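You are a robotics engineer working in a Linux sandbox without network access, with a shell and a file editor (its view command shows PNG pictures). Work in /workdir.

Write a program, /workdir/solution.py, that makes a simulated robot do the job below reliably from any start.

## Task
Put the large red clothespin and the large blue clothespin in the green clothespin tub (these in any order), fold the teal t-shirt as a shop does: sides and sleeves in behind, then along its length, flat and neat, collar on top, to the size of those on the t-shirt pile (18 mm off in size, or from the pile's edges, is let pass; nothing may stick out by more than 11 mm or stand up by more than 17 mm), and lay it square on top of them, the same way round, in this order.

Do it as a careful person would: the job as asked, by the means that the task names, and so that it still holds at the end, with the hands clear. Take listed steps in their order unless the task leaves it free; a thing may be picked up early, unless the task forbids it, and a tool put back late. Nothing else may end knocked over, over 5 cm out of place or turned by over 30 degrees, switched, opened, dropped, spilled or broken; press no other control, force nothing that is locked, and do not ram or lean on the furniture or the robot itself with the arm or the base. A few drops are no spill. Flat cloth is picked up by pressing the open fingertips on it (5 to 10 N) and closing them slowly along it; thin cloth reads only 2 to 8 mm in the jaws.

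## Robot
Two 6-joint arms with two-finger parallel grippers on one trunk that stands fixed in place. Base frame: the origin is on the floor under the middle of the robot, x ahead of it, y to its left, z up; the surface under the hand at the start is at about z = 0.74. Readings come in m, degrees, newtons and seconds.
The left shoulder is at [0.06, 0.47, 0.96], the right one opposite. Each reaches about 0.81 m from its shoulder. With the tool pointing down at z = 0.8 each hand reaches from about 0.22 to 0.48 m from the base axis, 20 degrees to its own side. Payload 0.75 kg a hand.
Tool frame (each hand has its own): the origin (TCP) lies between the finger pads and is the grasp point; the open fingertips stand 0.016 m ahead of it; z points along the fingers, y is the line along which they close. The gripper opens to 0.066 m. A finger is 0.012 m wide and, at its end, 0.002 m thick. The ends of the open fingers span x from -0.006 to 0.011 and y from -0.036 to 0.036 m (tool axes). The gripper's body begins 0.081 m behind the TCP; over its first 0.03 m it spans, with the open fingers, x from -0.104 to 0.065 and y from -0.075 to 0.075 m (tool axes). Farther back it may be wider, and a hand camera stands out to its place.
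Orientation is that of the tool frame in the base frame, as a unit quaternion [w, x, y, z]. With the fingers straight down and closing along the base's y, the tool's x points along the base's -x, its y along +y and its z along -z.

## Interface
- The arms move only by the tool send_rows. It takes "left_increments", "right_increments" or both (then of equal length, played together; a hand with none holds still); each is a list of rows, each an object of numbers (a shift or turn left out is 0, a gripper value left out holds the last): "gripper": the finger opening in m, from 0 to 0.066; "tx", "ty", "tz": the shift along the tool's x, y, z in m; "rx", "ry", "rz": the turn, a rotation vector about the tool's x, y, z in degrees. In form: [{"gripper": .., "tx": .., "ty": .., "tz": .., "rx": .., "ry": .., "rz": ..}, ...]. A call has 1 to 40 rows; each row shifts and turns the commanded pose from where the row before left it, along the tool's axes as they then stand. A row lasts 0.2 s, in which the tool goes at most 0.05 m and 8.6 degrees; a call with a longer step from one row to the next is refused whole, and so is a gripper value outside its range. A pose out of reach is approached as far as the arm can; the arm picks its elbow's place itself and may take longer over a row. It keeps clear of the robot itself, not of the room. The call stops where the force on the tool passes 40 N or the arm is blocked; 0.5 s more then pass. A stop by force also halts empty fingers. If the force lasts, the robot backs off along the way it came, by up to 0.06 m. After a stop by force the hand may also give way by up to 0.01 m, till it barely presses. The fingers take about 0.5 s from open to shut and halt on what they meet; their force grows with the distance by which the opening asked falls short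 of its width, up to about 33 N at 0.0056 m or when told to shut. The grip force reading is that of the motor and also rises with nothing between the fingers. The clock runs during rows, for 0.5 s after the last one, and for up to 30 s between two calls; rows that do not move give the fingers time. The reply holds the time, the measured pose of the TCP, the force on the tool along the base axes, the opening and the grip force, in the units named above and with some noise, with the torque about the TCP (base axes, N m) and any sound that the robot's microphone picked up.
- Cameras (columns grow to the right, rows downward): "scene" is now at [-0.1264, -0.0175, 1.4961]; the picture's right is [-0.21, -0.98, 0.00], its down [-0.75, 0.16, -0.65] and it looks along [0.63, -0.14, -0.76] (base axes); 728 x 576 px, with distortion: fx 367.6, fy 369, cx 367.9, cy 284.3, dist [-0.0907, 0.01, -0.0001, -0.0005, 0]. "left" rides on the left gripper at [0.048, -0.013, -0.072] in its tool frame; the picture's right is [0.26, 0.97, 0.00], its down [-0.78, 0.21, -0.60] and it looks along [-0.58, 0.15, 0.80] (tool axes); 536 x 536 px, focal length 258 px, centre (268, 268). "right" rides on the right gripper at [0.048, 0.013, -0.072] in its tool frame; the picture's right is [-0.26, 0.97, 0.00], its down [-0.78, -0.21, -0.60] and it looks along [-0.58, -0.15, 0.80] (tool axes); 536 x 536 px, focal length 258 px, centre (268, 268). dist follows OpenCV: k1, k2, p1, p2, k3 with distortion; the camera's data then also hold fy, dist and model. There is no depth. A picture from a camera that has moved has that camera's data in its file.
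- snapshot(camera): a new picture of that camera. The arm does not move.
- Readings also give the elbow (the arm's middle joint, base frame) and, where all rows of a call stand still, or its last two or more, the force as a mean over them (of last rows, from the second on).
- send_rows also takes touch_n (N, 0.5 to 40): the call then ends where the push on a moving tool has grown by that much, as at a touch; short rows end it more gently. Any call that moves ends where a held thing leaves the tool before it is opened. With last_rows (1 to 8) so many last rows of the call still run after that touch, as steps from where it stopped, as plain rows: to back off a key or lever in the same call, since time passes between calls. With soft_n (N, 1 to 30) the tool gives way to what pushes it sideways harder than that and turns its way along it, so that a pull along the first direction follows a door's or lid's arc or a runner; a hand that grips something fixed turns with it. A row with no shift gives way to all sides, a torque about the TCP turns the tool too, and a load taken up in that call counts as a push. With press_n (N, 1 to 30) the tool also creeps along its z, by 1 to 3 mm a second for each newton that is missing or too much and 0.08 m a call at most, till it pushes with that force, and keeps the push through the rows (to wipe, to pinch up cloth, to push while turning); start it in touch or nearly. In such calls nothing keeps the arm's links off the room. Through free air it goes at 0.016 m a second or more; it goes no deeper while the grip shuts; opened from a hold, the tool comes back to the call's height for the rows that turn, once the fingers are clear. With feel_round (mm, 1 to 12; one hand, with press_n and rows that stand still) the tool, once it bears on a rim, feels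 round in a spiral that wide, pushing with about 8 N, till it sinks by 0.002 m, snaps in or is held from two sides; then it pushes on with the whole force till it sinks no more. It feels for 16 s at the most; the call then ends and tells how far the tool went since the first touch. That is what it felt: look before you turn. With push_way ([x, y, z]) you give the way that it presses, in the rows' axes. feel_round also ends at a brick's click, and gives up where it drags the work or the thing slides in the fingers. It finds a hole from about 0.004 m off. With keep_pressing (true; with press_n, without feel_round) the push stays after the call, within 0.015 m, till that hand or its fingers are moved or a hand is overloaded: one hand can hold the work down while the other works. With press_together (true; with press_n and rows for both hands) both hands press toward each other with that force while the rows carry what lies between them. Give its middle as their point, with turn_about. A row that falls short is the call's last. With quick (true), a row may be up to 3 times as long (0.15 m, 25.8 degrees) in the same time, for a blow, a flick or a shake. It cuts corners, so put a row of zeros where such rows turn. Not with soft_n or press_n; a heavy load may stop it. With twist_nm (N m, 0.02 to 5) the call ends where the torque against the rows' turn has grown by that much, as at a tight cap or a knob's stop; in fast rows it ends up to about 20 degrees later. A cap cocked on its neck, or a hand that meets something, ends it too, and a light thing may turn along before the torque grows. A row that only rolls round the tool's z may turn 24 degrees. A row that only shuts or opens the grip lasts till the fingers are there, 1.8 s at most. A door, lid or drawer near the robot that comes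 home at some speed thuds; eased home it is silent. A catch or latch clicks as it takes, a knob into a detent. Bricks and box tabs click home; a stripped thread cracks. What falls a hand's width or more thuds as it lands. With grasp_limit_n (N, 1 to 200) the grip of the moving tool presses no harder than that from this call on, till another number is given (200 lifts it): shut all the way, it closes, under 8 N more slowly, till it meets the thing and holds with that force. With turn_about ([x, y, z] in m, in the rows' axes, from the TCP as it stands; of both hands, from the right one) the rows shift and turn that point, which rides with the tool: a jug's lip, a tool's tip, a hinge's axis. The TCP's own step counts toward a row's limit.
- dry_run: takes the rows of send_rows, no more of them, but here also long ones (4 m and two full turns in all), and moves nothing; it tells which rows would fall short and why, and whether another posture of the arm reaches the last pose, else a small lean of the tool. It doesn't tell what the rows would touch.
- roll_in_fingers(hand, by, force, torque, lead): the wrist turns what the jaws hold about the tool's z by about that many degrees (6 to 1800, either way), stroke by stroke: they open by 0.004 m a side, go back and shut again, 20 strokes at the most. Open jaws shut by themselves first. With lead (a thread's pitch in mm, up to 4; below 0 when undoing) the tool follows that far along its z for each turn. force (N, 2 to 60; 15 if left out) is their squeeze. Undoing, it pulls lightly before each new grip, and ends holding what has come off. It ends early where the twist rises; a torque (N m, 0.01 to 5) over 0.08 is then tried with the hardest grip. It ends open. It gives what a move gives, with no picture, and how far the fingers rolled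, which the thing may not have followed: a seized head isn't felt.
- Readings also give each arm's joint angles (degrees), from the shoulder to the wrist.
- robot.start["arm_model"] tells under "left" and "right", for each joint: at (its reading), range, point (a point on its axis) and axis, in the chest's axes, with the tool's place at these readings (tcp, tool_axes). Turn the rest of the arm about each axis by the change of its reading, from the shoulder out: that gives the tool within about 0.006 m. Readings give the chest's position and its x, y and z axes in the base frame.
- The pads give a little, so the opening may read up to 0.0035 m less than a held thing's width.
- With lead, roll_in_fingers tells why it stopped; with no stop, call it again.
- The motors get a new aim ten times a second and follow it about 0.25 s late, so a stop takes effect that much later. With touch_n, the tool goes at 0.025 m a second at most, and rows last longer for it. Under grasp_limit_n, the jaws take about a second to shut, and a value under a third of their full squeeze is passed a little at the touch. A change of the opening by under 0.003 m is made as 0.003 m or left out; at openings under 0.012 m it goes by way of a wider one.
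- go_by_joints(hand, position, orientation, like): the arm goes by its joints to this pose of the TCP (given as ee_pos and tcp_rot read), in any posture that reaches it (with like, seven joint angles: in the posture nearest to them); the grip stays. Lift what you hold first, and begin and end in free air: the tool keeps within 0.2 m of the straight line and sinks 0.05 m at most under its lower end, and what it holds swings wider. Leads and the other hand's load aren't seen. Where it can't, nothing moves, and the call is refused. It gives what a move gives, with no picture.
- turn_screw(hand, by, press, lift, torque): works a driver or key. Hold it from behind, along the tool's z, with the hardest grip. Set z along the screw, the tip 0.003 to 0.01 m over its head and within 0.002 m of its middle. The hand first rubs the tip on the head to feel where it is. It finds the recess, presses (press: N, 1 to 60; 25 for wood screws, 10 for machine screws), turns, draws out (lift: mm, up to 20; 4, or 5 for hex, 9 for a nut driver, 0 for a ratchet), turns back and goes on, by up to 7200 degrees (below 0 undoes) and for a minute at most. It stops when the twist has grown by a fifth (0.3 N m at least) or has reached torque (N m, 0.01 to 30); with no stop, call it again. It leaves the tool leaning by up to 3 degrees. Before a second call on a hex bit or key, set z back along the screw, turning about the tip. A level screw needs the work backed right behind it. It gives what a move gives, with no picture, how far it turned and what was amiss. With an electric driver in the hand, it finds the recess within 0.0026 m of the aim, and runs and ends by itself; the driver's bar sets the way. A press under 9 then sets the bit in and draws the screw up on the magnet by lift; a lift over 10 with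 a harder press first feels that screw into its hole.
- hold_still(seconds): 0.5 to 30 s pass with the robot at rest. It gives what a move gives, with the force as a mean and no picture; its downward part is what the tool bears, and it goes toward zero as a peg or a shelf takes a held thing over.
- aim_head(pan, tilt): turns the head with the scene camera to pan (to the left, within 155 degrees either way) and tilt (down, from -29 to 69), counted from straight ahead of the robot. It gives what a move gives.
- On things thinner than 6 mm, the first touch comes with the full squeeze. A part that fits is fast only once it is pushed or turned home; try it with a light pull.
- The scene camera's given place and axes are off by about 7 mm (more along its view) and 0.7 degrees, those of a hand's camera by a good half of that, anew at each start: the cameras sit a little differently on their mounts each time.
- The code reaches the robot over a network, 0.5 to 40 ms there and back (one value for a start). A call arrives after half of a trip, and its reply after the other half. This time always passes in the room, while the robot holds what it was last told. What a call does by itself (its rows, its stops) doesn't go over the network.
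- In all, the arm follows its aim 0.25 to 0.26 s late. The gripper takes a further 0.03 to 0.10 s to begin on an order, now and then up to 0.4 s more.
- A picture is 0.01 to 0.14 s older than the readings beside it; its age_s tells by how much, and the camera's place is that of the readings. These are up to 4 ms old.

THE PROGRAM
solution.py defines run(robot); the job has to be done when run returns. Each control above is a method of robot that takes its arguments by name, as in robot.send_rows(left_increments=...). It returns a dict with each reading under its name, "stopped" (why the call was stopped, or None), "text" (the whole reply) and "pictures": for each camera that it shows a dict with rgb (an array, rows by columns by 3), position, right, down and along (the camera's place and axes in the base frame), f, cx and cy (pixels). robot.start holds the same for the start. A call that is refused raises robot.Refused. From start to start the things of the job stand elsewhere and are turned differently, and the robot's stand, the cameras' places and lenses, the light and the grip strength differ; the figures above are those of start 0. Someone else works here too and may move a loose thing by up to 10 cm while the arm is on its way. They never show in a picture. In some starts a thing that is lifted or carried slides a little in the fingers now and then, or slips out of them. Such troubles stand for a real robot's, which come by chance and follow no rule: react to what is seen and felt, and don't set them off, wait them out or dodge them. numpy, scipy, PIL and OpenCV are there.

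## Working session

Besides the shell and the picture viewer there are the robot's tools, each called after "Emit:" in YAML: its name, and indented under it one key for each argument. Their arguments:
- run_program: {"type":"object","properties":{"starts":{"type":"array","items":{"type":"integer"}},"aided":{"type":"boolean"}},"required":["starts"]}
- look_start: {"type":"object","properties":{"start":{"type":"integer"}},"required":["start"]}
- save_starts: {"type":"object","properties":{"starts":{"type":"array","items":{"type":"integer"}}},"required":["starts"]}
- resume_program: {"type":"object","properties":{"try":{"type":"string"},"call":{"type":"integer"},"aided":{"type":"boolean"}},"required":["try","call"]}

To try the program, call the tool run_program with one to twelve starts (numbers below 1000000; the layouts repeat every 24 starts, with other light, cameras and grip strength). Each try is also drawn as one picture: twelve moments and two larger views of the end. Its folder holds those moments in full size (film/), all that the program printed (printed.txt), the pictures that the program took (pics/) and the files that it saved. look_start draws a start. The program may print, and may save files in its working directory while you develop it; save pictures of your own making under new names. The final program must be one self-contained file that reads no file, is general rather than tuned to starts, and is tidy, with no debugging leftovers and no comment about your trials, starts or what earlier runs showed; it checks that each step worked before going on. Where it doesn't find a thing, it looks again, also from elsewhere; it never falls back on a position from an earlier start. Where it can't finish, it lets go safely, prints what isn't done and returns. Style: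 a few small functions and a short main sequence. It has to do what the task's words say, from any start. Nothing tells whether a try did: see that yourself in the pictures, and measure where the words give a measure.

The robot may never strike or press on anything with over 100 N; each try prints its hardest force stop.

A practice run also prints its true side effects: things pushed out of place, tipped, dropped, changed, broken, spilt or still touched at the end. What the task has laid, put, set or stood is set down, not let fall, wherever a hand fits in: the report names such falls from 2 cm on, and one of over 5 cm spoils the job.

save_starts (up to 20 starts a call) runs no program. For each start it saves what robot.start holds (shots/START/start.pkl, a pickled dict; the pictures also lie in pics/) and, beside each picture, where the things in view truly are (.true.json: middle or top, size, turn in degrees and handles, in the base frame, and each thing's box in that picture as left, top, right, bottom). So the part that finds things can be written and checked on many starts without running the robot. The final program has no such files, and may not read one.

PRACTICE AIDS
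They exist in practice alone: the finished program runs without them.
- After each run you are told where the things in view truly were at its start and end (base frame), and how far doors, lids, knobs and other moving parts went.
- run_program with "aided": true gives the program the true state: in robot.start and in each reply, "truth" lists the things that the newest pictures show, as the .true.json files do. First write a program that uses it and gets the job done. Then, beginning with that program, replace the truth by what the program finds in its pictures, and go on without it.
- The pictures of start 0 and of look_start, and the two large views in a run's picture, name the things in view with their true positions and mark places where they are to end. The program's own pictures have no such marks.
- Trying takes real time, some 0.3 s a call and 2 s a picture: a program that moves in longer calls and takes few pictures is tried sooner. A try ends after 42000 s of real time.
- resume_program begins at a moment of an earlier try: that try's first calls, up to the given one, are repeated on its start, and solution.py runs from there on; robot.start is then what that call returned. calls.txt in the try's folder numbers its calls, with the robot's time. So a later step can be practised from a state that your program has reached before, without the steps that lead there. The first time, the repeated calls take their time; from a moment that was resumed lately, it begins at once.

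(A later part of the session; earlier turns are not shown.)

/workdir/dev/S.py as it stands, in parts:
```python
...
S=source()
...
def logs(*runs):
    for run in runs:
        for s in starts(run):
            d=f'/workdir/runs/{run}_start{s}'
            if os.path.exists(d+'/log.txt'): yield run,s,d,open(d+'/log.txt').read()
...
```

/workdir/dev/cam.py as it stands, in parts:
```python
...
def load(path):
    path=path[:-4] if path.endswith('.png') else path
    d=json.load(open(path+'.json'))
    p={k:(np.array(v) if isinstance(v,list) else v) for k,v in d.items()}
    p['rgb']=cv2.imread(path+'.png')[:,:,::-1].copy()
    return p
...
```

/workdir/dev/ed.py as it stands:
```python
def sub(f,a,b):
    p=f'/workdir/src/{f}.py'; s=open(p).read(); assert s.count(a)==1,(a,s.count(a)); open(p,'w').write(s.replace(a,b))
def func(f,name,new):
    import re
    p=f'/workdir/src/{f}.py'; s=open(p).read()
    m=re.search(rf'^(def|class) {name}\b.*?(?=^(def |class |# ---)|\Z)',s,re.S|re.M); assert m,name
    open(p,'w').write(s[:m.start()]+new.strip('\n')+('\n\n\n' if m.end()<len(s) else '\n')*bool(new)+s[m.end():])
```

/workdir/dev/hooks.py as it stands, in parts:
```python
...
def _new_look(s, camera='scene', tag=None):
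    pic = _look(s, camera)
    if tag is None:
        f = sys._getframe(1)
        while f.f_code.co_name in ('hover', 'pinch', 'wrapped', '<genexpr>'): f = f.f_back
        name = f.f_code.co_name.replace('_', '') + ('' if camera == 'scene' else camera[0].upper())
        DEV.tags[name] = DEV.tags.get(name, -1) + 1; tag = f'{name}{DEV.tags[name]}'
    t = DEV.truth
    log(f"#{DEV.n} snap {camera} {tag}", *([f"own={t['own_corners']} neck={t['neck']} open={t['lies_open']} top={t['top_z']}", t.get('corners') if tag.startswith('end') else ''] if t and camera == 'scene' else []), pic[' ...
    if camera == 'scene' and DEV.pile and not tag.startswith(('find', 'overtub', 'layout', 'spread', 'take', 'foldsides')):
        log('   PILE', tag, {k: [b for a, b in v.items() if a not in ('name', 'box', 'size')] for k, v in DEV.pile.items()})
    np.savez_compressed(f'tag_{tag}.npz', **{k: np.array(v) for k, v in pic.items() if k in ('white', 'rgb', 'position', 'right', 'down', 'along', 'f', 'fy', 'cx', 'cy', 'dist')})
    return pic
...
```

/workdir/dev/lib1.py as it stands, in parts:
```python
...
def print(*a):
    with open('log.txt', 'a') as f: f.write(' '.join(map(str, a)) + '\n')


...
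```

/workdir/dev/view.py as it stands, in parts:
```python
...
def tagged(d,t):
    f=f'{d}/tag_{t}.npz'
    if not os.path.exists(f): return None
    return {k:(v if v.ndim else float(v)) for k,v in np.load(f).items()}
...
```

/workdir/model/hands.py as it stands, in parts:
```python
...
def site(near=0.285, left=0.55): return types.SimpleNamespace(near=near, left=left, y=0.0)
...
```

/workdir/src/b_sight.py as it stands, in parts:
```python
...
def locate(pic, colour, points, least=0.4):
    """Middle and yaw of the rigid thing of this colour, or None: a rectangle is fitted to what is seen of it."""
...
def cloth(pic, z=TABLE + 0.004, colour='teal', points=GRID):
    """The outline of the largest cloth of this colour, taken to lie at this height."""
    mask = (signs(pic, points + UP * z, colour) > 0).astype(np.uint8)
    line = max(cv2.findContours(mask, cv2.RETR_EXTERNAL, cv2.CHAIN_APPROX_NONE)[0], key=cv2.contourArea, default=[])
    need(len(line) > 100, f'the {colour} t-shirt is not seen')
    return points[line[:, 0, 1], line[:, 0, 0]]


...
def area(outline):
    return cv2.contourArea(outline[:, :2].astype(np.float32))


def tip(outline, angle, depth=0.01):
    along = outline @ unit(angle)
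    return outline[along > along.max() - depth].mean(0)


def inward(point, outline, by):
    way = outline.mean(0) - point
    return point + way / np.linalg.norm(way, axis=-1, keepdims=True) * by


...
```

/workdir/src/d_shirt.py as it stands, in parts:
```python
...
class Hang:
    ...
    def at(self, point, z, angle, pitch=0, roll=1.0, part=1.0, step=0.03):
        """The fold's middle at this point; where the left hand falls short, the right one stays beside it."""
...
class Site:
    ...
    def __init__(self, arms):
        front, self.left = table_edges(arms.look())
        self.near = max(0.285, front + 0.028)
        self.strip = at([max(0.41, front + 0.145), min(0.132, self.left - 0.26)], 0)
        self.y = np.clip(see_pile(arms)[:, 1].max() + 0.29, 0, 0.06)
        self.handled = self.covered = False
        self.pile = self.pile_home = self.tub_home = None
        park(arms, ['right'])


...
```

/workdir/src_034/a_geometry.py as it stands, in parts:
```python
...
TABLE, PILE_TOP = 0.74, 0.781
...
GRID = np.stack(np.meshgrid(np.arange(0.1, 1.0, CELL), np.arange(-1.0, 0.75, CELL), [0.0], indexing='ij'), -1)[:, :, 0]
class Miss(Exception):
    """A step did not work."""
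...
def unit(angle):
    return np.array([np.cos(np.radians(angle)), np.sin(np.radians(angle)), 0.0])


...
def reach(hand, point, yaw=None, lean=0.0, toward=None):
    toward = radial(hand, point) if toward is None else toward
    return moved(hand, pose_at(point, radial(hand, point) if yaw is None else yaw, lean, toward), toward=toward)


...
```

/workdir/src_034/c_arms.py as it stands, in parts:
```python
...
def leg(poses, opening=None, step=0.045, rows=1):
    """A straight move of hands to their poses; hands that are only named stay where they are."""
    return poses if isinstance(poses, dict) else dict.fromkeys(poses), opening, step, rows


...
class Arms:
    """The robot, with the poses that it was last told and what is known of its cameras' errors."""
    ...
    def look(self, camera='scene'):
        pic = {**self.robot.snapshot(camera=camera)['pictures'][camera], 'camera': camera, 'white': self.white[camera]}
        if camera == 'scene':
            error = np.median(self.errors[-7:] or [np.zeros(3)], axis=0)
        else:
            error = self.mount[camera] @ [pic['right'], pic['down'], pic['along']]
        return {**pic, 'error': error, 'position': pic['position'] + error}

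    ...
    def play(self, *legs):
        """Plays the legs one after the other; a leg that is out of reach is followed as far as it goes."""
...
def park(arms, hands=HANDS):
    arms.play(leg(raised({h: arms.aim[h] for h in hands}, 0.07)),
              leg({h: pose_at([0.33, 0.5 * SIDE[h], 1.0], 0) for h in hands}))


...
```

```bash
cd /workdir/dev; cat > /tmp/e1.py <<'E'
from ed import sub, func
sub('c_arms','''# ---------------------------------------------------------------- clothespins and tub
''','''def search(arms, see):
    """A picture and what is made out in it; the hands' cameras look from above where the head's does not see it."""
    for hand, point in LOOKOUTS:
        with suppress(Miss):
            pic = arms.look()
            return pic, see(pic)
        arms.play(leg({hand: reach(hand, at(point, 1.08), 0)}, 0.066))
        pic = arms.look(hand)
        park(arms, [hand])
        with suppress(Miss):
            return pic, see(pic)
    pic = arms.look()
    return pic, see(pic)


# ---------------------------------------------------------------- clothespins and tub
''')
func('c_arms','search','''
def search(arms, what, see):
    """A picture and what is made out in it; the hands' cameras look from above where the head's fails."""
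    for camera, point in LOOKOUTS:
        if point:
            arms.play(leg({camera: reach(camera, at(point, 1.08), 0)}, 0.066))
        pic = arms.look(camera)
        if point:
            park(arms, [camera])
        with suppress(Miss):
            seen = see(pic)
            if seen is not None:
                return pic, seen
    raise Miss(f'{what} is not seen')
''')
func('c_arms','find','''
def find(arms, colour, site):
    what = 'the tub' if colour == 'green' else f'the {colour} clothespin'
    return search(arms, what, lambda pic: locate(pic, colour, GRID[:, GRID[0, :, 1] < site.left]))
''')
sub('a_geometry','''CELL = 0.002
''','''# The cameras that look for a thing in turn, and where the hands hold theirs for it.
LOOKOUTS = (('scene', None), ('left', (0.33, 0.3)), ('right', (0.3, -0.5)), ('right', (0.35, -0.1)),
            ('left', (0.5, 0.15)), ('scene', None))
CELL = 0.002
''')
func('d_shirt','see_pile','''
def pile_outline(pic):
    """The outline of the pile's top t-shirt, or None."""
    for colour, z in (('orange', PILE_TOP - 0.01), ('teal', PILE_TOP + 0.012)):
        with suppress(Miss):
            outline = cloth(pic, z, colour, GRID[GRID[:, 0, 0] < 0.85][:, GRID[0, :, 1] < 0.05])
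            if 0.036 < area(outline) < 0.06:
                return outline


def see_pile(arms):
    arms.play(leg({'right': reach('right', [0.6, -0.6, 1.12], 0)}))
    return search(arms, 'the t-shirt pile', pile_outline)[1]
''')
sub('d_shirt','''        scene = arms.look()
        outline = cloth(scene)
        move = next_move''','''        scene, outline = search(arms, 'the t-shirt', cloth)
        move = next_move''')
sub('d_shirt','''        scene = arms.look()
        outline = cloth(scene)
        first =''','''        scene, outline = search(arms, 'the t-shirt', cloth)
        first =''')
sub('d_shirt','''    scene = arms.look()
    outline = cloth(scene)
    point = inward(tip(outline, 90), outline, 0.012)''','''    scene, outline = search(arms, 'the t-shirt', cloth)
    point = inward(tip(outline, 90), outline, 0.012)''')
E
PYTHONPATH=. python3 /tmp/e1.py; cd ..; sed -i "s/('hover', 'pinch', 'wrapped', '<genexpr>')/('hover', 'pinch', 'wrapped', '<genexpr>', 'search')/" dev/hooks.py; python3 dev/mk.py src/a_geometry.py src/b_sight.py src/c_arms.py src/d_shirt.py; cat dev/t.py | head -60; cat > /tmp/o3.py <<'E'
import sys; sys.path.insert(0,'/workdir/dev')
from S import *
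for run,s,d,L in logs(*sys.argv[1:]):
    R=[]
    for m in re.finditer(r'snap scene (end\d|seepile\d+) own=(\[.*?\]\]) neck=(\[.*?\]).*top=(\S+).*\n   PILE \w+ (.*)',L):
        o=np.vstack([eval(m[2]),eval(m[3])]); P=eval(m[5]).get('orange')
        if not P: continue
        o=(o-P[0])@np.c_[S.unit(P[1]+90),S.unit(P[1]+180)]
        if m[1].startswith('end'): R=[o]
        elif R: R.append(o)
    A=[round(S.area(S.pile_outline(tagged(d,t))),3) for t in re.findall(r'snap scene (seepile\d+)',L)]
    if R: print(run,s,((R[-1]-R[0]).mean(0)*1000).round(),(abs(R[-1]-R[0]).max(0)*1000).round(),A)
E
python3 /tmp/o3.py 033 034
```

```text
"""Dry run of the shirt stages with made-up pictures: python3 dev/t.py [layout ...]"""
import sys,glob,os; sys.path[:0]=['/workdir','/workdir/dev']
from fake import *
from view import tagged
import solution as S, cv2
os.makedirs('/tmp/dry',exist_ok=True); os.chdir('/tmp/dry'); open('log.txt','w').close()
S.offset=lambda *a: np.zeros(3)
real=lambda t,s=0: tagged(f'/workdir/runs/020_start{s}',t)
base=real('flat')
def synth(poly,pile=None,Y=0):
    p=dict(base); im=np.zeros_like(p['rgb']); im[:]=p['white'].astype(np.uint8)
    if pile is not None:
        q=np.array([pile+S.unit(Y)[:2]*a*0.114+S.unit(Y+90)[:2]*b*0.104 for a,b in ((1,1),(1,-1),(-1,-1),(-1,1))])
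        cv2.fillPoly(im,[(S.project(p,np.c_[q,np.full(4,0.78)])*16).astype(np.int32)],(225,115,50),shift=4)
    uv=S.project(p,np.c_[poly,np.full(len(poly),0.745)]); cv2.fillPoly(im,[(uv*16).astype(np.int32)],(70,150,150),shift=4)
    p['rgb']=im; return p
half=[(0,0.172),(0.26,0.172),(0.255,0.2),(0.36,0.25),(0.415,0.165),(0.447,0.1075),(0.48,0.055),(0.466,0.02)]
sh=np.array(half+[(u,-v) for u,v in half[::-1]])
def place(uv,o,a): return np.array(o)+uv[:,:1]*S.unit(a)[:2]+uv[:,1:]*S.unit(a+90)[:2]
X=float(os.environ.get('X',0.405))
def script():
    strip=lambda: place(np.c_[sh[:,0]-0.238,sh[:,1].clip(-0.095,0.095)],[X,0.14],S.STRIP_ANGLE)
    pk=np.c_[np.maximum(sh[:,0],0.238)-0.36,np.clip(sh[:,1],-0.1075,0.1075)]
    return dict(layout=[real('heap'),real('lay1'),real('flat'),real('R')]*2, pulloff=[synth(place(pk,[0.415,-0.2],14))], taketrailing=[synth(np.array([[0.38,0.38],[0.33,0.1],[0.36,-0.02],[0.42,0.0],[0.5,-0.02],[0.5,0.1]]))]*2+[synth(np.array([[0.38,-0.38],[0.33,-0.1],[0.36,0.02],[0.42,0.0],[0.5,0.02],[0.5,-0.1]]))], spread=[synth(np.array([[0.38,0.38],[0.33,0.1],[0.36,-0.02],[0.42,0.0],[0.5,-0.02],[0.5,0.1]]))],
      foldontopile=[synth(strip())]*2, seepile=[synth(strip(),[0.48,-0.52],0)]*2+[synth(strip(),[0.45,-0.35],18),synth(strip(),[max(0.415,X-0.045),-0.205],14)]+[synth(strip(),[max(0.415,X-0.045),-0.205],14),synth(strip(),[0.45,-0.35],18)]+[synth(strip(),[0.48,-0.52],0)]*2+[synth(strip(),[0.45,-0.35],18),synth(strip(),[max(0.415,X-0.045),-0.205],14)]+[synth(place(pk,[0.48,-0.52],0))]*3, foldsides=[synth(strip())]*49, leavefold=[synth(place(pk,[0.415,-0.2],14))]*9, drapeevenly=[synth(place(pk,[max(0.415,X-0.045)+0.015,-0.2],14))]*9, packet=[synth(place(pk,[0.415,-0.2],14))]*49, checkedges=[synth(place(pk,[0.415,-0.2],14))]*9, init=[real('start')])
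class F(Fake):
    def snapshot(s,camera):
        f=sys._getframe(1)
        while f.f_code.co_name in ('call','look','_new_look','wrapped','<genexpr>'): f=f.f_back
        q=s.pics.get(f.f_code.co_name.replace('_',''),[]) if camera=='scene' else []
        return {'pictures':{camera:q.pop(0) if q else base}}
    def send_rows(s,**k):
        k0=k; n=max(len(v) for v in k.values())
        for i in range(n):
            r=Fake.send_rows(s,**{a:v[i:i+1] for a,v in k.items()}); r['t']=round(r['t']-0.5*(i<n-1),1)
            P=[]
            for h in S.HANDS:
                R=Rot.from_quat(np.roll(r[h+'_tcp_rot'],-1)); P.append(r[h+'_ee_pos']+R.apply(BODY))
            d=S.cKDTree(P[0]).query(P[1])[0].min()
            if d<0.02: print('CLOSE',round(d,3),r['t'],np.round(r['left_ee_pos'],3))
        for h in S.HANDS:
            if r[h+'_grip_width']==0.004: r[h+'_grip_width']=0.007
        return r
BODY=np.array([[x,y,z] for x in np.linspace(-0.104,0.065,18) for y in np.linspace(-0.075,0.075,7) for z in (-0.081,-0.111) if abs(y)<0.03 or abs(x)<0.035])
S.stow_pin=S.carry_tub=lambda *a: None
S.find=lambda *a: (None,(np.zeros(3),0))
for N in [int(a) for a in sys.argv[1:]] or [0]:
    R=F(N,{}); 
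    if hasattr(S,'experiment'):
        S.DEV.layout=N; S.experiment(); del S.experiment
    R.pics=script(); R.start['pictures']['scene']=base; S.run(R); print(N,R.r['t'])
033 124 [-0.  0.] [1. 1.] [0.044, 0.044, 0.043, 0.043, 0.043, 0.043, 0.043, 0.044, 0.043, 0.044, 0.047, 0.048]
033 125 [0. 1.] [0. 2.] [0.043, 0.043, 0.044, 0.043, 0.048, 0.048]
033 126 [ 58. 741.] [131. 807.] [0.043, 0.043, 0.043, 0.043, 0.043, 0.043, 0.043, 0.043]
033 128 [ 0. -0.] [1. 1.] [0.043, 0.043, 0.043, 0.042, 0.047, 0.047]
033 131 [1. 0.] [2. 1.] [0.043, 0.043, 0.043, 0.043, 0.048, 0.048]
033 134 [-0.  1.] [1. 1.] [0.045, 0.045, 0.044, 0.049]
033 136 [0. 1.] [0. 1.] [0.043, 0.043, 0.042, 0.043, 0.047, 0.047]
033 138 [1. 2.] [1. 3.] [0.042, 0.042, 0.043, 0.043, 0.043, 0.046, 0.046, 0.045]
033 140 [0. 0.] [1. 1.] [0.041, 0.041, 0.042, 0.041, 0.047, 0.047]
033 141 [0. 1.] [1. 2.] [0.044, 0.044, 0.044, 0.044, 0.044, 0.044, 0.044, 0.044, 0.044, 0.045, 0.044, 0.049, 0.049]
033 142 [ 1. -1.] [1. 2.] [0.043, 0.043, 0.042, 0.042, 0.046, 0.046, 0.046]
034 144 [-0. -0.] [1. 1.] [0.044, 0.044, 0.044, 0.044, 0.044, 0.044, 0.044, 0.044, 0.044, 0.044, 0.048, 0.047]
034 145 [-0.  0.] [1. 0.] [0.044, 0.044, 0.043, 0.043, 0.049, 0.05]
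034 147 [ 0. -1.] [1. 1.] [0.043, 0.043, 0.043, 0.043, 0.047, 0.049]
034 151 [0. 1.] [1. 1.] [0.042, 0.042, 0.043, 0.042, 0.042, 0.05, 0.05, 0.049]
034 153 [-1.  0.] [1. 1.] [0.04, 0.041, 0.041, 0.041, 0.044, 0.044, 0.043]
034 154 [1. 0.] [1. 1.] [0.045, 0.045, 0.044, 0.044, 0.047, 0.048]
034 157 [-0. -1.] [2. 1.] [0.042, 0.042, 0.043, 0.047]
034 159 [ 1. -1.] [2. 3.] [0.042, 0.042, 0.042, 0.042, 0.046, 0.047, 0.047]
034 161 [1. 0.] [1. 1.] [0.044, 0.044, 0.044, 0.043, 0.047, 0.048]
034 163 [ 0. -2.] [1. 2.] [0.044, 0.044, 0.043, 0.043, 0.043, 0.048, 0.048, 0.049]
034 167 [ 0. -1.] [1. 1.] [0.043, 0.044, 0.044, 0.043, 0.05, 0.049]
```

```bash
cd /workdir; sed -i "s/'wrapped','<genexpr>'): f=f.f_back/'wrapped','<genexpr>','search'): f=f.f_back/" dev/t.py; sed -i 's/front + 0.145/front + 0.15/' src/d_shirt.py; python3 dev/mk.py src/a_geometry.py src/b_sight.py src/c_arms.py src/d_shirt.py; cd /tmp && python3 /workdir/dev/t.py 0 | tail -3; cd /workdir; python3 - <<'E'
import sys,pickle,types; sys.path[:0]=['/workdir','/workdir/dev']
import solution as S
from fake import *
from view import tagged
# exercise find/search incl. the fallback views
st=pickle.load(open('shots/0/start.pkl','rb'))
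class F(Fake):
    def snapshot(s,camera):
        s.n=getattr(s,'n',0)+1; p=dict(st['pictures']['scene'])
        if s.n<6: p['rgb']=p['rgb']*0+200
        return {'pictures':{camera:p}}
R=F(0,{}); A=S.Arms(R); S.park(A)
print(S.find(A,'green',types.SimpleNamespace(left=0.5))[1],R.n)
R.n=-9
try: S.see_pile(A)
except S.Miss as m: print(m)
E
cp -r src src_035; grep -c . solution.py; grep -n 'open(\|DEV\|log(' solution.py
```

```text
WRIST left [0.38  0.38  0.773] [ -0.   5. -28.] t 1276.7
Not done: the t-shirt (the t-shirt does not come to lie flat)
0 1365.4
(array([0.556, 0.206, 0.   ]), -64) 6
the t-shirt pile is not seen
924
```

Emit:
run_program:
  starts: [200,201,202,203,204,205,206,207,208,209,210,211]

```text
start 200: the program ran to its end; ended at 319 s after 151 calls; force stops 0; side effects: none; picture: runs/035_start200/film.png
truly, at the start (base frame, m): large red clothespin middle [0.302, 0.129, 0.748], turned 104.0 degrees; peg tub top [0.541, 0.195, 0.744], turned -76.0 degrees; large blue clothespin middle [0.419, 0.132, 0.748], turned -59.0 degrees; teal t-shirt middle [0.525, -0.199, 0.768], its own corners (two of the hem, then the upper outer ends) [[0.531, -0.241, 0.743], [0.47, -0.232, 0.741], [0.534, -0.056, 0.741], [0.574, -0.272, 0.745]], the middle of its top edge [0.586, -0.243, 0.742], 22% lying open; green clothespin tub middle [0.541, 0.195, 0.76], turned -76.0 degrees
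truly, at the end (base frame, m): large red clothespin middle [0.524, 0.19, 0.752], turned 102.0 degrees; peg tub top [0.542, 0.191, 0.744], turned -79.0 degrees; large blue clothespin middle [0.553, 0.195, 0.752], turned -81.0 degrees; teal t-shirt middle [0.445, -0.609, 0.793], its own corners (two of the hem, then the upper outer ends) [[0.594, -0.574, 0.789], [0.56, -0.648, 0.802], [0.488, -0.601, 0.786], [0.495, -0.641, 0.8]], the middle of its top edge [0.552, -0.638, 0.8], 28% lying open; folded orange t-shirt middle [0.449, -0.607, 0.771], turned -103.0 degrees; folded yellow t-shirt middle [0.457, -0.616, 0.75], turned -103.0 degrees; red shop towel middle [0.673, 0.627, 0.758], its own corners [[0.629, 0.635, 0.741], [0.593, 0.568, 0.755], [0.711, 0.478, 0.742], [0.69, 0.754, 0.741]], 33% lying open; green clothespin tub middle [0.542, 0.191, 0.76], turned -79.0 degrees

start 201: the program ran to its end; ended at 338 s after 152 calls; force stops 0; side effects: none; picture: runs/035_start201/film.png
truly, at the start (base frame, m): large red clothespin middle [0.278, 0.006, 0.748], turned -94.0 degrees; peg tub top [0.449, 0.037, 0.744], turned -39.0 degrees; large blue clothespin middle [0.309, 0.103, 0.748], turned -128.0 degrees; teal t-shirt middle [0.43, -0.231, 0.768], its own corners (two of the hem, then the upper outer ends) [[0.433, -0.274, 0.743], [0.372, -0.26, 0.741], [0.448, -0.09, 0.741], [0.473, -0.308, 0.745]], the middle of its top edge [0.487, -0.28, 0.742], 22% lying open; green clothespin tub middle [0.449, 0.037, 0.76], turned -39.0 degrees
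truly, at the end (base frame, m): large red clothespin middle [0.428, 0.003, 0.752], turned -35.0 degrees; peg tub top [0.448, 0.035, 0.744], turned -39.0 degrees; large blue clothespin middle [0.458, 0.042, 0.752], turned -37.0 degrees; teal t-shirt middle [0.365, -0.671, 0.792], its own corners (two of the hem, then the upper outer ends) [[0.498, -0.659, 0.797], [0.484, -0.713, 0.79], [0.406, -0.685, 0.787], [0.394, -0.719, 0.795]], the middle of its top edge [0.476, -0.682, 0.795], 27% lying open; folded orange t-shirt middle [0.374, -0.669, 0.771], turned -103.0 degrees; folded yellow t-shirt middle [0.384, -0.68, 0.75], turned -104.0 degrees; red shop towel middle [0.573, 0.626, 0.758], its own corners [[0.529, 0.635, 0.741], [0.493, 0.568, 0.755], [0.611, 0.477, 0.742], [0.591, 0.753, 0.741]], 33% lying open

start 202: the program ran to its end; ended at 336 s after 148 calls; force stops 0; side effects: none; picture: runs/035_start202/film.png
truly, at the start (base frame, m): large red clothespin middle [0.302, 0.21, 0.748], turned 15.0 degrees; peg tub top [0.465, 0.265, 0.744], turned -108.0 degrees; large blue clothespin middle [0.263, 0.338, 0.748], turned -114.0 degrees; teal t-shirt middle [0.438, 0.036, 0.768], its own corners (two of the hem, then the upper outer ends) [[0.453, -0.004, 0.743], [0.392, -0.008, 0.741], [0.415, 0.177, 0.741], [0.502, -0.025, 0.745]], the middle of its top edge [0.507, 0.007, 0.742], 22% lying open; green clothespin tub middle [0.465, 0.265, 0.76], turned -108.0 degrees
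truly, at the end (base frame, m): large red clothespin middle [0.463, 0.267, 0.752], turned -120.0 degrees; peg tub top [0.475, 0.255, 0.744], turned -114.0 degrees; large blue clothespin middle [0.491, 0.258, 0.752], turned -120.0 degrees; teal t-shirt middle [0.391, -0.455, 0.793], its own corners (two of the hem, then the upper outer ends) [[0.506, -0.408, 0.791], [0.513, -0.454, 0.795], [0.439, -0.431, 0.789], [0.427, -0.452, 0.805]], the middle of its top edge [0.501, -0.419, 0.794], 28% lying open; folded orange t-shirt middle [0.392, -0.45, 0.771], turned -75.0 degrees; folded yellow t-shirt middle [0.404, -0.443, 0.75], turned -75.0 degrees; green clothespin tub middle [0.475, 0.255, 0.76], turned -114.0 degrees

start 203: the program ran to its end; ended at 319 s after 141 calls; force stops 0; side effects: none; picture: runs/035_start203/film.png
truly, at the start (base frame, m): large red clothespin middle [0.256, 0.036, 0.748], turned -63.0 degrees; peg tub top [0.522, 0.044, 0.744], turned -114.0 degrees; large blue clothespin middle [0.375, 0.152, 0.748], turned -128.0 degrees; teal t-shirt middle [0.32, -0.222, 0.768], its own corners (two of the hem, then the upper outer ends) [[0.329, -0.264, 0.743], [0.267, -0.259, 0.741], [0.318, -0.08, 0.741], [0.373, -0.292, 0.745]], the middle of its top edge [0.383, -0.262, 0.742], 22% lying open; green clothespin tub middle [0.522, 0.044, 0.76], turned -114.0 degrees
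truly, at the end (base frame, m): large red clothespin middle [0.514, 0.053, 0.752], turned -117.0 degrees; peg tub top [0.528, 0.039, 0.744], turned -115.0 degrees; large blue clothespin middle [0.546, 0.037, 0.752], turned -118.0 degrees; teal t-shirt middle [0.429, -0.618, 0.793], its own corners (two of the hem, then the upper outer ends) [[0.546, -0.563, 0.794], [0.564, -0.653, 0.793], [0.492, -0.605, 0.794], [0.476, -0.659, 0.797]], the middle of its top edge [0.527, -0.598, 0.794], 28% lying open; folded orange t-shirt middle [0.439, -0.618, 0.771], turned -85.0 degrees; folded yellow t-shirt middle [0.452, -0.614, 0.75], turned -86.0 degrees; red shop towel middle [0.573, 0.626, 0.758], its own corners [[0.529, 0.635, 0.741], [0.493, 0.568, 0.755], [0.611, 0.477, 0.742], [0.591, 0.753, 0.741]], 33% lying open

start 204: the program ran to its end; ended at 338 s after 153 calls; force stops 1, the hardest at 45 N; side effects: none; picture: runs/035_start204/film.png
truly, at the start (base frame, m): large red clothespin middle [0.276, 0.227, 0.748], turned -65.0 degrees; peg tub top [0.603, 0.17, 0.744], turned -71.0 degrees; large blue clothespin middle [0.475, 0.316, 0.748], turned -68.0 degrees; teal t-shirt middle [0.474, -0.005, 0.768], its own corners (two of the hem, then the upper outer ends) [[0.487, -0.046, 0.743], [0.425, -0.047, 0.741], [0.457, 0.137, 0.741], [0.534, -0.069, 0.745]], the middle of its top edge [0.541, -0.037, 0.742], 22% lying open; green clothespin tub middle [0.603, 0.17, 0.76], turned -71.0 degrees
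truly, at the end (base frame, m): large red clothespin middle [0.586, 0.164, 0.752], turned -68.0 degrees; peg tub top [0.597, 0.172, 0.744], turned -70.0 degrees; large blue clothespin middle [0.614, 0.174, 0.752], turned -67.0 degrees; teal t-shirt middle [0.391, -0.459, 0.792], its own corners (two of the hem, then the upper outer ends) [[0.508, -0.392, 0.785], [0.521, -0.471, 0.793], [0.437, -0.449, 0.79], [0.436, -0.496, 0.796]], the middle of its top edge [0.5, -0.453, 0.789], 28% lying open; folded orange t-shirt middle [0.402, -0.463, 0.771], turned -82.0 degrees; folded yellow t-shirt middle [0.417, -0.457, 0.75], turned -83.0 degrees

start 205: the program ran to its end; ended at 278 s after 131 calls; force stops 0; side effects: none; picture: runs/035_start205/film.png
truly, at the start (base frame, m): large red clothespin middle [0.28, 0.212, 0.748], turned 21.0 degrees; peg tub top [0.545, 0.276, 0.744], turned -82.0 degrees; large blue clothespin middle [0.433, 0.366, 0.748], turned -117.0 degrees; teal t-shirt middle [0.456, -0.052, 0.768], its own corners (two of the hem, then the upper outer ends) [[0.463, -0.095, 0.743], [0.402, -0.086, 0.741], [0.463, 0.09, 0.741], [0.506, -0.125, 0.745]], the middle of its top edge [0.518, -0.095, 0.742], 22% lying open; green clothespin tub middle [0.545, 0.276, 0.76], turned -82.0 degrees
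truly, at the end (base frame, m): large red clothespin middle [0.53, 0.29, 0.752], turned -76.0 degrees; peg tub top [0.549, 0.286, 0.744], turned -76.0 degrees; large blue clothespin middle [0.562, 0.295, 0.752], turned 111.0 degrees; teal t-shirt middle [0.388, -0.314, 0.793], its own corners (two of the hem, then the upper outer ends) [[0.506, -0.348, 0.784], [0.477, -0.388, 0.794], [0.445, -0.331, 0.789], [0.429, -0.358, 0.804]], the middle of its top edge [0.486, -0.374, 0.796], 28% lying open; folded orange t-shirt middle [0.39, -0.318, 0.771], turned -124.0 degrees; folded yellow t-shirt middle [0.401, -0.318, 0.75], turned -124.0 degrees; green clothespin tub middle [0.549, 0.286, 0.76], turned -76.0 degrees

start 206: the program ran to its end; ended at 1127 s after 485 calls; force stops 0; side effects: none; picture: runs/035_start206/film.png
truly, at the start (base frame, m): large red clothespin middle [0.257, 0.2, 0.748], turned -89.0 degrees; peg tub top [0.592, 0.27, 0.744], turned -51.0 degrees; large blue clothespin middle [0.337, 0.189, 0.748], turned -130.0 degrees; teal t-shirt middle [0.475, -0.059, 0.768], its own corners (two of the hem, then the upper outer ends) [[0.478, -0.102, 0.743], [0.418, -0.089, 0.741], [0.491, 0.082, 0.741], [0.519, -0.136, 0.745]], the middle of its top edge [0.533, -0.107, 0.742], 22% lying open; green clothespin tub middle [0.592, 0.27, 0.76], turned -51.0 degrees; folded orange t-shirt middle [0.453, -0.384, 0.771], turned -64.0 degrees; folded yellow t-shirt middle [0.46, -0.376, 0.75], turned -66.0 degrees
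truly, at the end (base frame, m): large red clothespin middle [0.598, 0.258, 0.752], turned -32.0 degrees; peg tub top [0.6, 0.281, 0.744], turned -40.0 degrees; large blue clothespin middle [0.619, 0.28, 0.752], turned -38.0 degrees; teal t-shirt middle [0.451, -0.395, 0.793], its own corners (two of the hem, then the upper outer ends) [[0.566, -0.322, 0.786], [0.59, -0.37, 0.799], [0.481, -0.366, 0.794], [0.506, -0.427, 0.799]], the middle of its top edge [0.554, -0.359, 0.803], 27% lying open; folded orange t-shirt middle [0.46, -0.39, 0.771], turned -70.0 degrees; folded yellow t-shirt middle [0.475, -0.384, 0.75], turned -70.0 degrees; green clothespin tub middle [0.6, 0.281, 0.76], turned -40.0 degrees

start 207: the program ran to its end; ended at 561 s after 276 calls; force stops 0; side effects: none; picture: runs/035_start207/film.png
truly, at the start (base frame, m): large red clothespin middle [0.319, 0.225, 0.748], turned 55.0 degrees; peg tub top [0.564, 0.336, 0.744], turned -108.0 degrees; large blue clothespin middle [0.446, 0.231, 0.748], turned -133.0 degrees; teal t-shirt middle [0.472, 0.031, 0.768], its own corners (two of the hem, then the upper outer ends) [[0.46, -0.011, 0.743], [0.408, 0.024, 0.741], [0.54, 0.156, 0.741], [0.485, -0.057, 0.745]], the middle of its top edge [0.509, -0.035, 0.742], 22% lying open; green clothespin tub middle [0.564, 0.336, 0.76], turned -108.0 degrees
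truly, at the end (base frame, m): large red clothespin middle [0.595, 0.319, 0.752], turned -104.0 degrees; peg tub top [0.567, 0.323, 0.744], turned -110.0 degrees; large blue clothespin middle [0.56, 0.338, 0.752], turned -113.0 degrees; teal t-shirt middle [0.397, -0.486, 0.794], its own corners (two of the hem, then the upper outer ends) [[0.482, -0.4, 0.789], [0.524, -0.465, 0.788], [0.435, -0.437, 0.786], [0.443, -0.5, 0.796]], the middle of its top edge [0.491, -0.431, 0.793], 25% lying open; folded orange t-shirt middle [0.409, -0.484, 0.771], turned -75.0 degrees; folded yellow t-shirt middle [0.424, -0.475, 0.75], turned -76.0 degrees; green clothespin tub middle [0.567, 0.323, 0.76], turned -110.0 degrees
Not done: the t-shirt (the fingers caught no cloth)

start 208: the program ran to its end; ended at 299 s after 136 calls; force stops 0; side effects: none; picture: runs/035_start208/film.png
truly, at the start (base frame, m): large red clothespin middle [0.306, 0.103, 0.748], turned -55.0 degrees; peg tub top [0.532, 0.129, 0.744], turned -114.0 degrees; large blue clothespin middle [0.276, 0.222, 0.748], turned -95.0 degrees; teal t-shirt middle [0.512, -0.122, 0.768], its own corners (two of the hem, then the upper outer ends) [[0.532, -0.16, 0.743], [0.471, -0.171, 0.741], [0.474, 0.015, 0.741], [0.582, -0.176, 0.745]], the middle of its top edge [0.584, -0.144, 0.742], 22% lying open; green clothespin tub middle [0.532, 0.129, 0.76], turned -114.0 degrees
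truly, at the end (base frame, m): large red clothespin middle [0.515, 0.145, 0.752], turned -104.0 degrees; peg tub top [0.531, 0.136, 0.744], turned -107.0 degrees; large blue clothespin middle [0.542, 0.124, 0.752], turned -108.0 degrees; teal t-shirt middle [0.358, -0.556, 0.792], its own corners (two of the hem, then the upper outer ends) [[0.503, -0.485, 0.777], [0.491, -0.64, 0.782], [0.383, -0.527, 0.786], [0.4, -0.596, 0.795]], the middle of its top edge [0.464, -0.566, 0.792], 29% lying open; folded orange t-shirt middle [0.364, -0.552, 0.771], turned -92.0 degrees; folded yellow t-shirt middle [0.373, -0.552, 0.75], turned -91.0 degrees; red shop towel middle [0.623, 0.727, 0.758], its own corners [[0.579, 0.735, 0.741], [0.543, 0.668, 0.755], [0.661, 0.578, 0.742], [0.64, 0.854, 0.741]], 33% lying open

start 209: the program ran to its end; ended at 298 s after 133 calls; force stops 0; side effects: none; picture: runs/035_start209/film.png
truly, at the start (base frame, m): large red clothespin middle [0.462, 0.135, 0.748], turned -122.0 degrees; peg tub top [0.576, 0.312, 0.744], turned -96.0 degrees; large blue clothespin middle [0.405, 0.284, 0.748], turned -122.0 degrees; teal t-shirt middle [0.501, -0.026, 0.768], its own corners (two of the hem, then the upper outer ends) [[0.498, -0.07, 0.743], [0.44, -0.048, 0.741], [0.538, 0.111, 0.741], [0.533, -0.109, 0.745]], the middle of its top edge [0.551, -0.082, 0.742], 22% lying open; green clothespin tub middle [0.576, 0.312, 0.76], turned -96.0 degrees
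truly, at the end (base frame, m): large red clothespin middle [0.564, 0.303, 0.752], turned -101.0 degrees; peg tub top [0.586, 0.304, 0.744], turned -101.0 degrees; large blue clothespin middle [0.595, 0.301, 0.752], turned -103.0 degrees; teal t-shirt middle [0.426, -0.545, 0.792], its own corners (two of the hem, then the upper outer ends) [[0.559, -0.505, 0.783], [0.542, -0.595, 0.795], [0.483, -0.537, 0.786], [0.469, -0.582, 0.8]], the middle of its top edge [0.536, -0.554, 0.791], 28% lying open; folded orange t-shirt middle [0.426, -0.541, 0.771], turned -96.0 degrees; folded yellow t-shirt middle [0.436, -0.545, 0.75], turned -97.0 degrees; green clothespin tub middle [0.586, 0.304, 0.76], turned -101.0 degrees

start 210: the program ran to its end; ended at 331 s after 149 calls; force stops 0; side effects: none; picture: runs/035_start210/film.png
truly, at the start (base frame, m): large red clothespin middle [0.262, 0.069, 0.748], turned -87.0 degrees; peg tub top [0.461, 0.0, 0.744], turned -110.0 degrees; large blue clothespin middle [0.329, 0.073, 0.748], turned -135.0 degrees; teal t-shirt middle [0.411, -0.387, 0.768], its own corners (two of the hem, then the upper outer ends) [[0.424, -0.428, 0.743], [0.362, -0.429, 0.741], [0.395, -0.245, 0.741], [0.471, -0.451, 0.745]], the middle of its top edge [0.478, -0.42, 0.742], 22% lying open; green clothespin tub middle [0.461, 0.0, 0.76], turned -110.0 degrees; folded orange t-shirt middle [0.373, -0.708, 0.771], turned -117.0 degrees; folded yellow t-shirt middle [0.383, -0.704, 0.75], turned -120.0 degrees
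truly, at the end (base frame, m): large red clothespin middle [0.437, 0.002, 0.752], turned -113.0 degrees; peg tub top [0.471, -0.012, 0.744], turned -111.0 degrees; large blue clothespin middle [0.454, -0.004, 0.752], turned -114.0 degrees; teal t-shirt middle [0.36, -0.712, 0.792], its own corners (two of the hem, then the upper outer ends) [[0.515, -0.72, 0.782], [0.461, -0.799, 0.797], [0.424, -0.723, 0.788], [0.346, -0.775, 0.797]], the middle of its top edge [0.455, -0.76, 0.8], 28% lying open; folded orange t-shirt middle [0.369, -0.71, 0.771], turned -122.0 degrees; folded yellow t-shirt middle [0.377, -0.712, 0.75], turned -122.0 degrees; red shop towel middle [0.573, 0.526, 0.758], its own corners [[0.529, 0.535, 0.741], [0.493, 0.468, 0.755], [0.611, 0.377, 0.742], [0.591, 0.653, 0.741]], 33% lying open

start 211: the program ran to its end; ended at 394 s after 175 calls; force stops 0; side effects: none; picture: runs/035_start211/film.png
truly, at the start (base frame, m): large red clothespin middle [0.452, 0.007, 0.748], turned 63.0 degrees; peg tub top [0.631, 0.127, 0.744], turned -70.0 degrees; large blue clothespin middle [0.51, 0.204, 0.748], turned -94.0 degrees; teal t-shirt middle [0.446, -0.228, 0.768], its own corners (two of the hem, then the upper outer ends) [[0.441, -0.271, 0.743], [0.384, -0.246, 0.741], [0.491, -0.093, 0.741], [0.474, -0.312, 0.745]], the middle of its top edge [0.494, -0.286, 0.742], 22% lying open; green clothespin tub middle [0.631, 0.127, 0.76], turned -70.0 degrees
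truly, at the end (base frame, m): large red clothespin middle [0.62, 0.117, 0.752], turned 98.0 degrees; peg tub top [0.628, 0.13, 0.744], turned -73.0 degrees; large blue clothespin middle [0.666, 0.124, 0.752], turned -78.0 degrees; teal t-shirt middle [0.48, -0.66, 0.792], its own corners (two of the hem, then the upper outer ends) [[0.601, -0.611, 0.787], [0.615, -0.689, 0.792], [0.502, -0.635, 0.786], [0.529, -0.709, 0.802]], the middle of its top edge [0.587, -0.665, 0.79], 28% lying open; folded orange t-shirt middle [0.488, -0.665, 0.771], turned -86.0 degrees; folded yellow t-shirt middle [0.5, -0.66, 0.75], turned -86.0 degrees; red shop towel middle [0.673, 0.626, 0.758], its own corners [[0.629, 0.635, 0.741], [0.593, 0.568, 0.755], [0.711, 0.477, 0.742], [0.691, 0.753, 0.741]], 33% lying open
```

```bash
cd /workdir; ls; ls runs | tail -30; ls runs/035_start207 runs/035_start207/pics | head -100; wc -l src/*.py
```

```text
__pycache__
dev
model
pics
runs
shots
solution.py
src
src023
src_024
src_025
src_026
src_027
src_028
src_029
src_030
src_031
src_032
src_033
src_034
src_035
start0
033_start134
033_start136
033_start138
033_start140
033_start141
033_start142
034_start144
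034_start145
034_start147
034_start151
034_start153
034_start154
034_start157
034_start159
034_start161
034_start163
034_start165
034_start167
035_start200
035_start201
035_start202
035_start203
035_start204
035_start205
035_start206
035_start207
035_start208
035_start209
035_start210
035_start211
runs/035_start207:
calls.txt
film
film.png
pics
printed.txt
solution.py

runs/035_start207/pics:
000_left.json
000_left.png
000_right.json
000_right.png
000_scene.json
000_scene.png
003_scene.json
003_scene.png
005_scene.json
005_scene.png
007_scene.json
007_scene.png
008_scene.json
008_scene.png
011_left.json
011_left.png
013_left.json
013_left.png
017_scene.json
017_scene.png
020_left.json
020_left.png
023_scene.json
023_scene.png
024_scene.json
024_scene.png
026_left.json
026_left.png
029_left.json
029_left.png
032_scene.json
032_scene.png
035_left.json
035_left.png
038_scene.json
038_scene.png
039_scene.json
039_scene.png
042_scene.json
042_scene.png
049_scene.json
049_scene.png
050_scene.json
050_scene.png
052_left.json
052_left.png
057_scene.json
057_scene.png
059_right.json
059_right.png
066_scene.json
066_scene.png
068_left.json
068_left.png
069_right.json
069_right.png
076_scene.json
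076_scene.png
078_left.json
078_left.png
082_scene.json
082_scene.png
084_right.json
084_right.png
092_scene.json
092_scene.png
094_left.json
094_left.png
100_scene.json
100_scene.png
102_left.json
102_left.png
103_right.json
103_right.png
109_scene.json
109_scene.png
111_left.json
111_left.png
112_right.json
112_right.png
118_scene.json
118_scene.png
120_left.json
120_left.png
121_right.json
121_right.png
128_scene.json
128_scene.png
130_left.json
130_left.png
131_right.json
  158 src/a_geometry.py
  229 src/b_sight.py
  220 src/c_arms.py
  587 src/d_shirt.py
 1194 total
```

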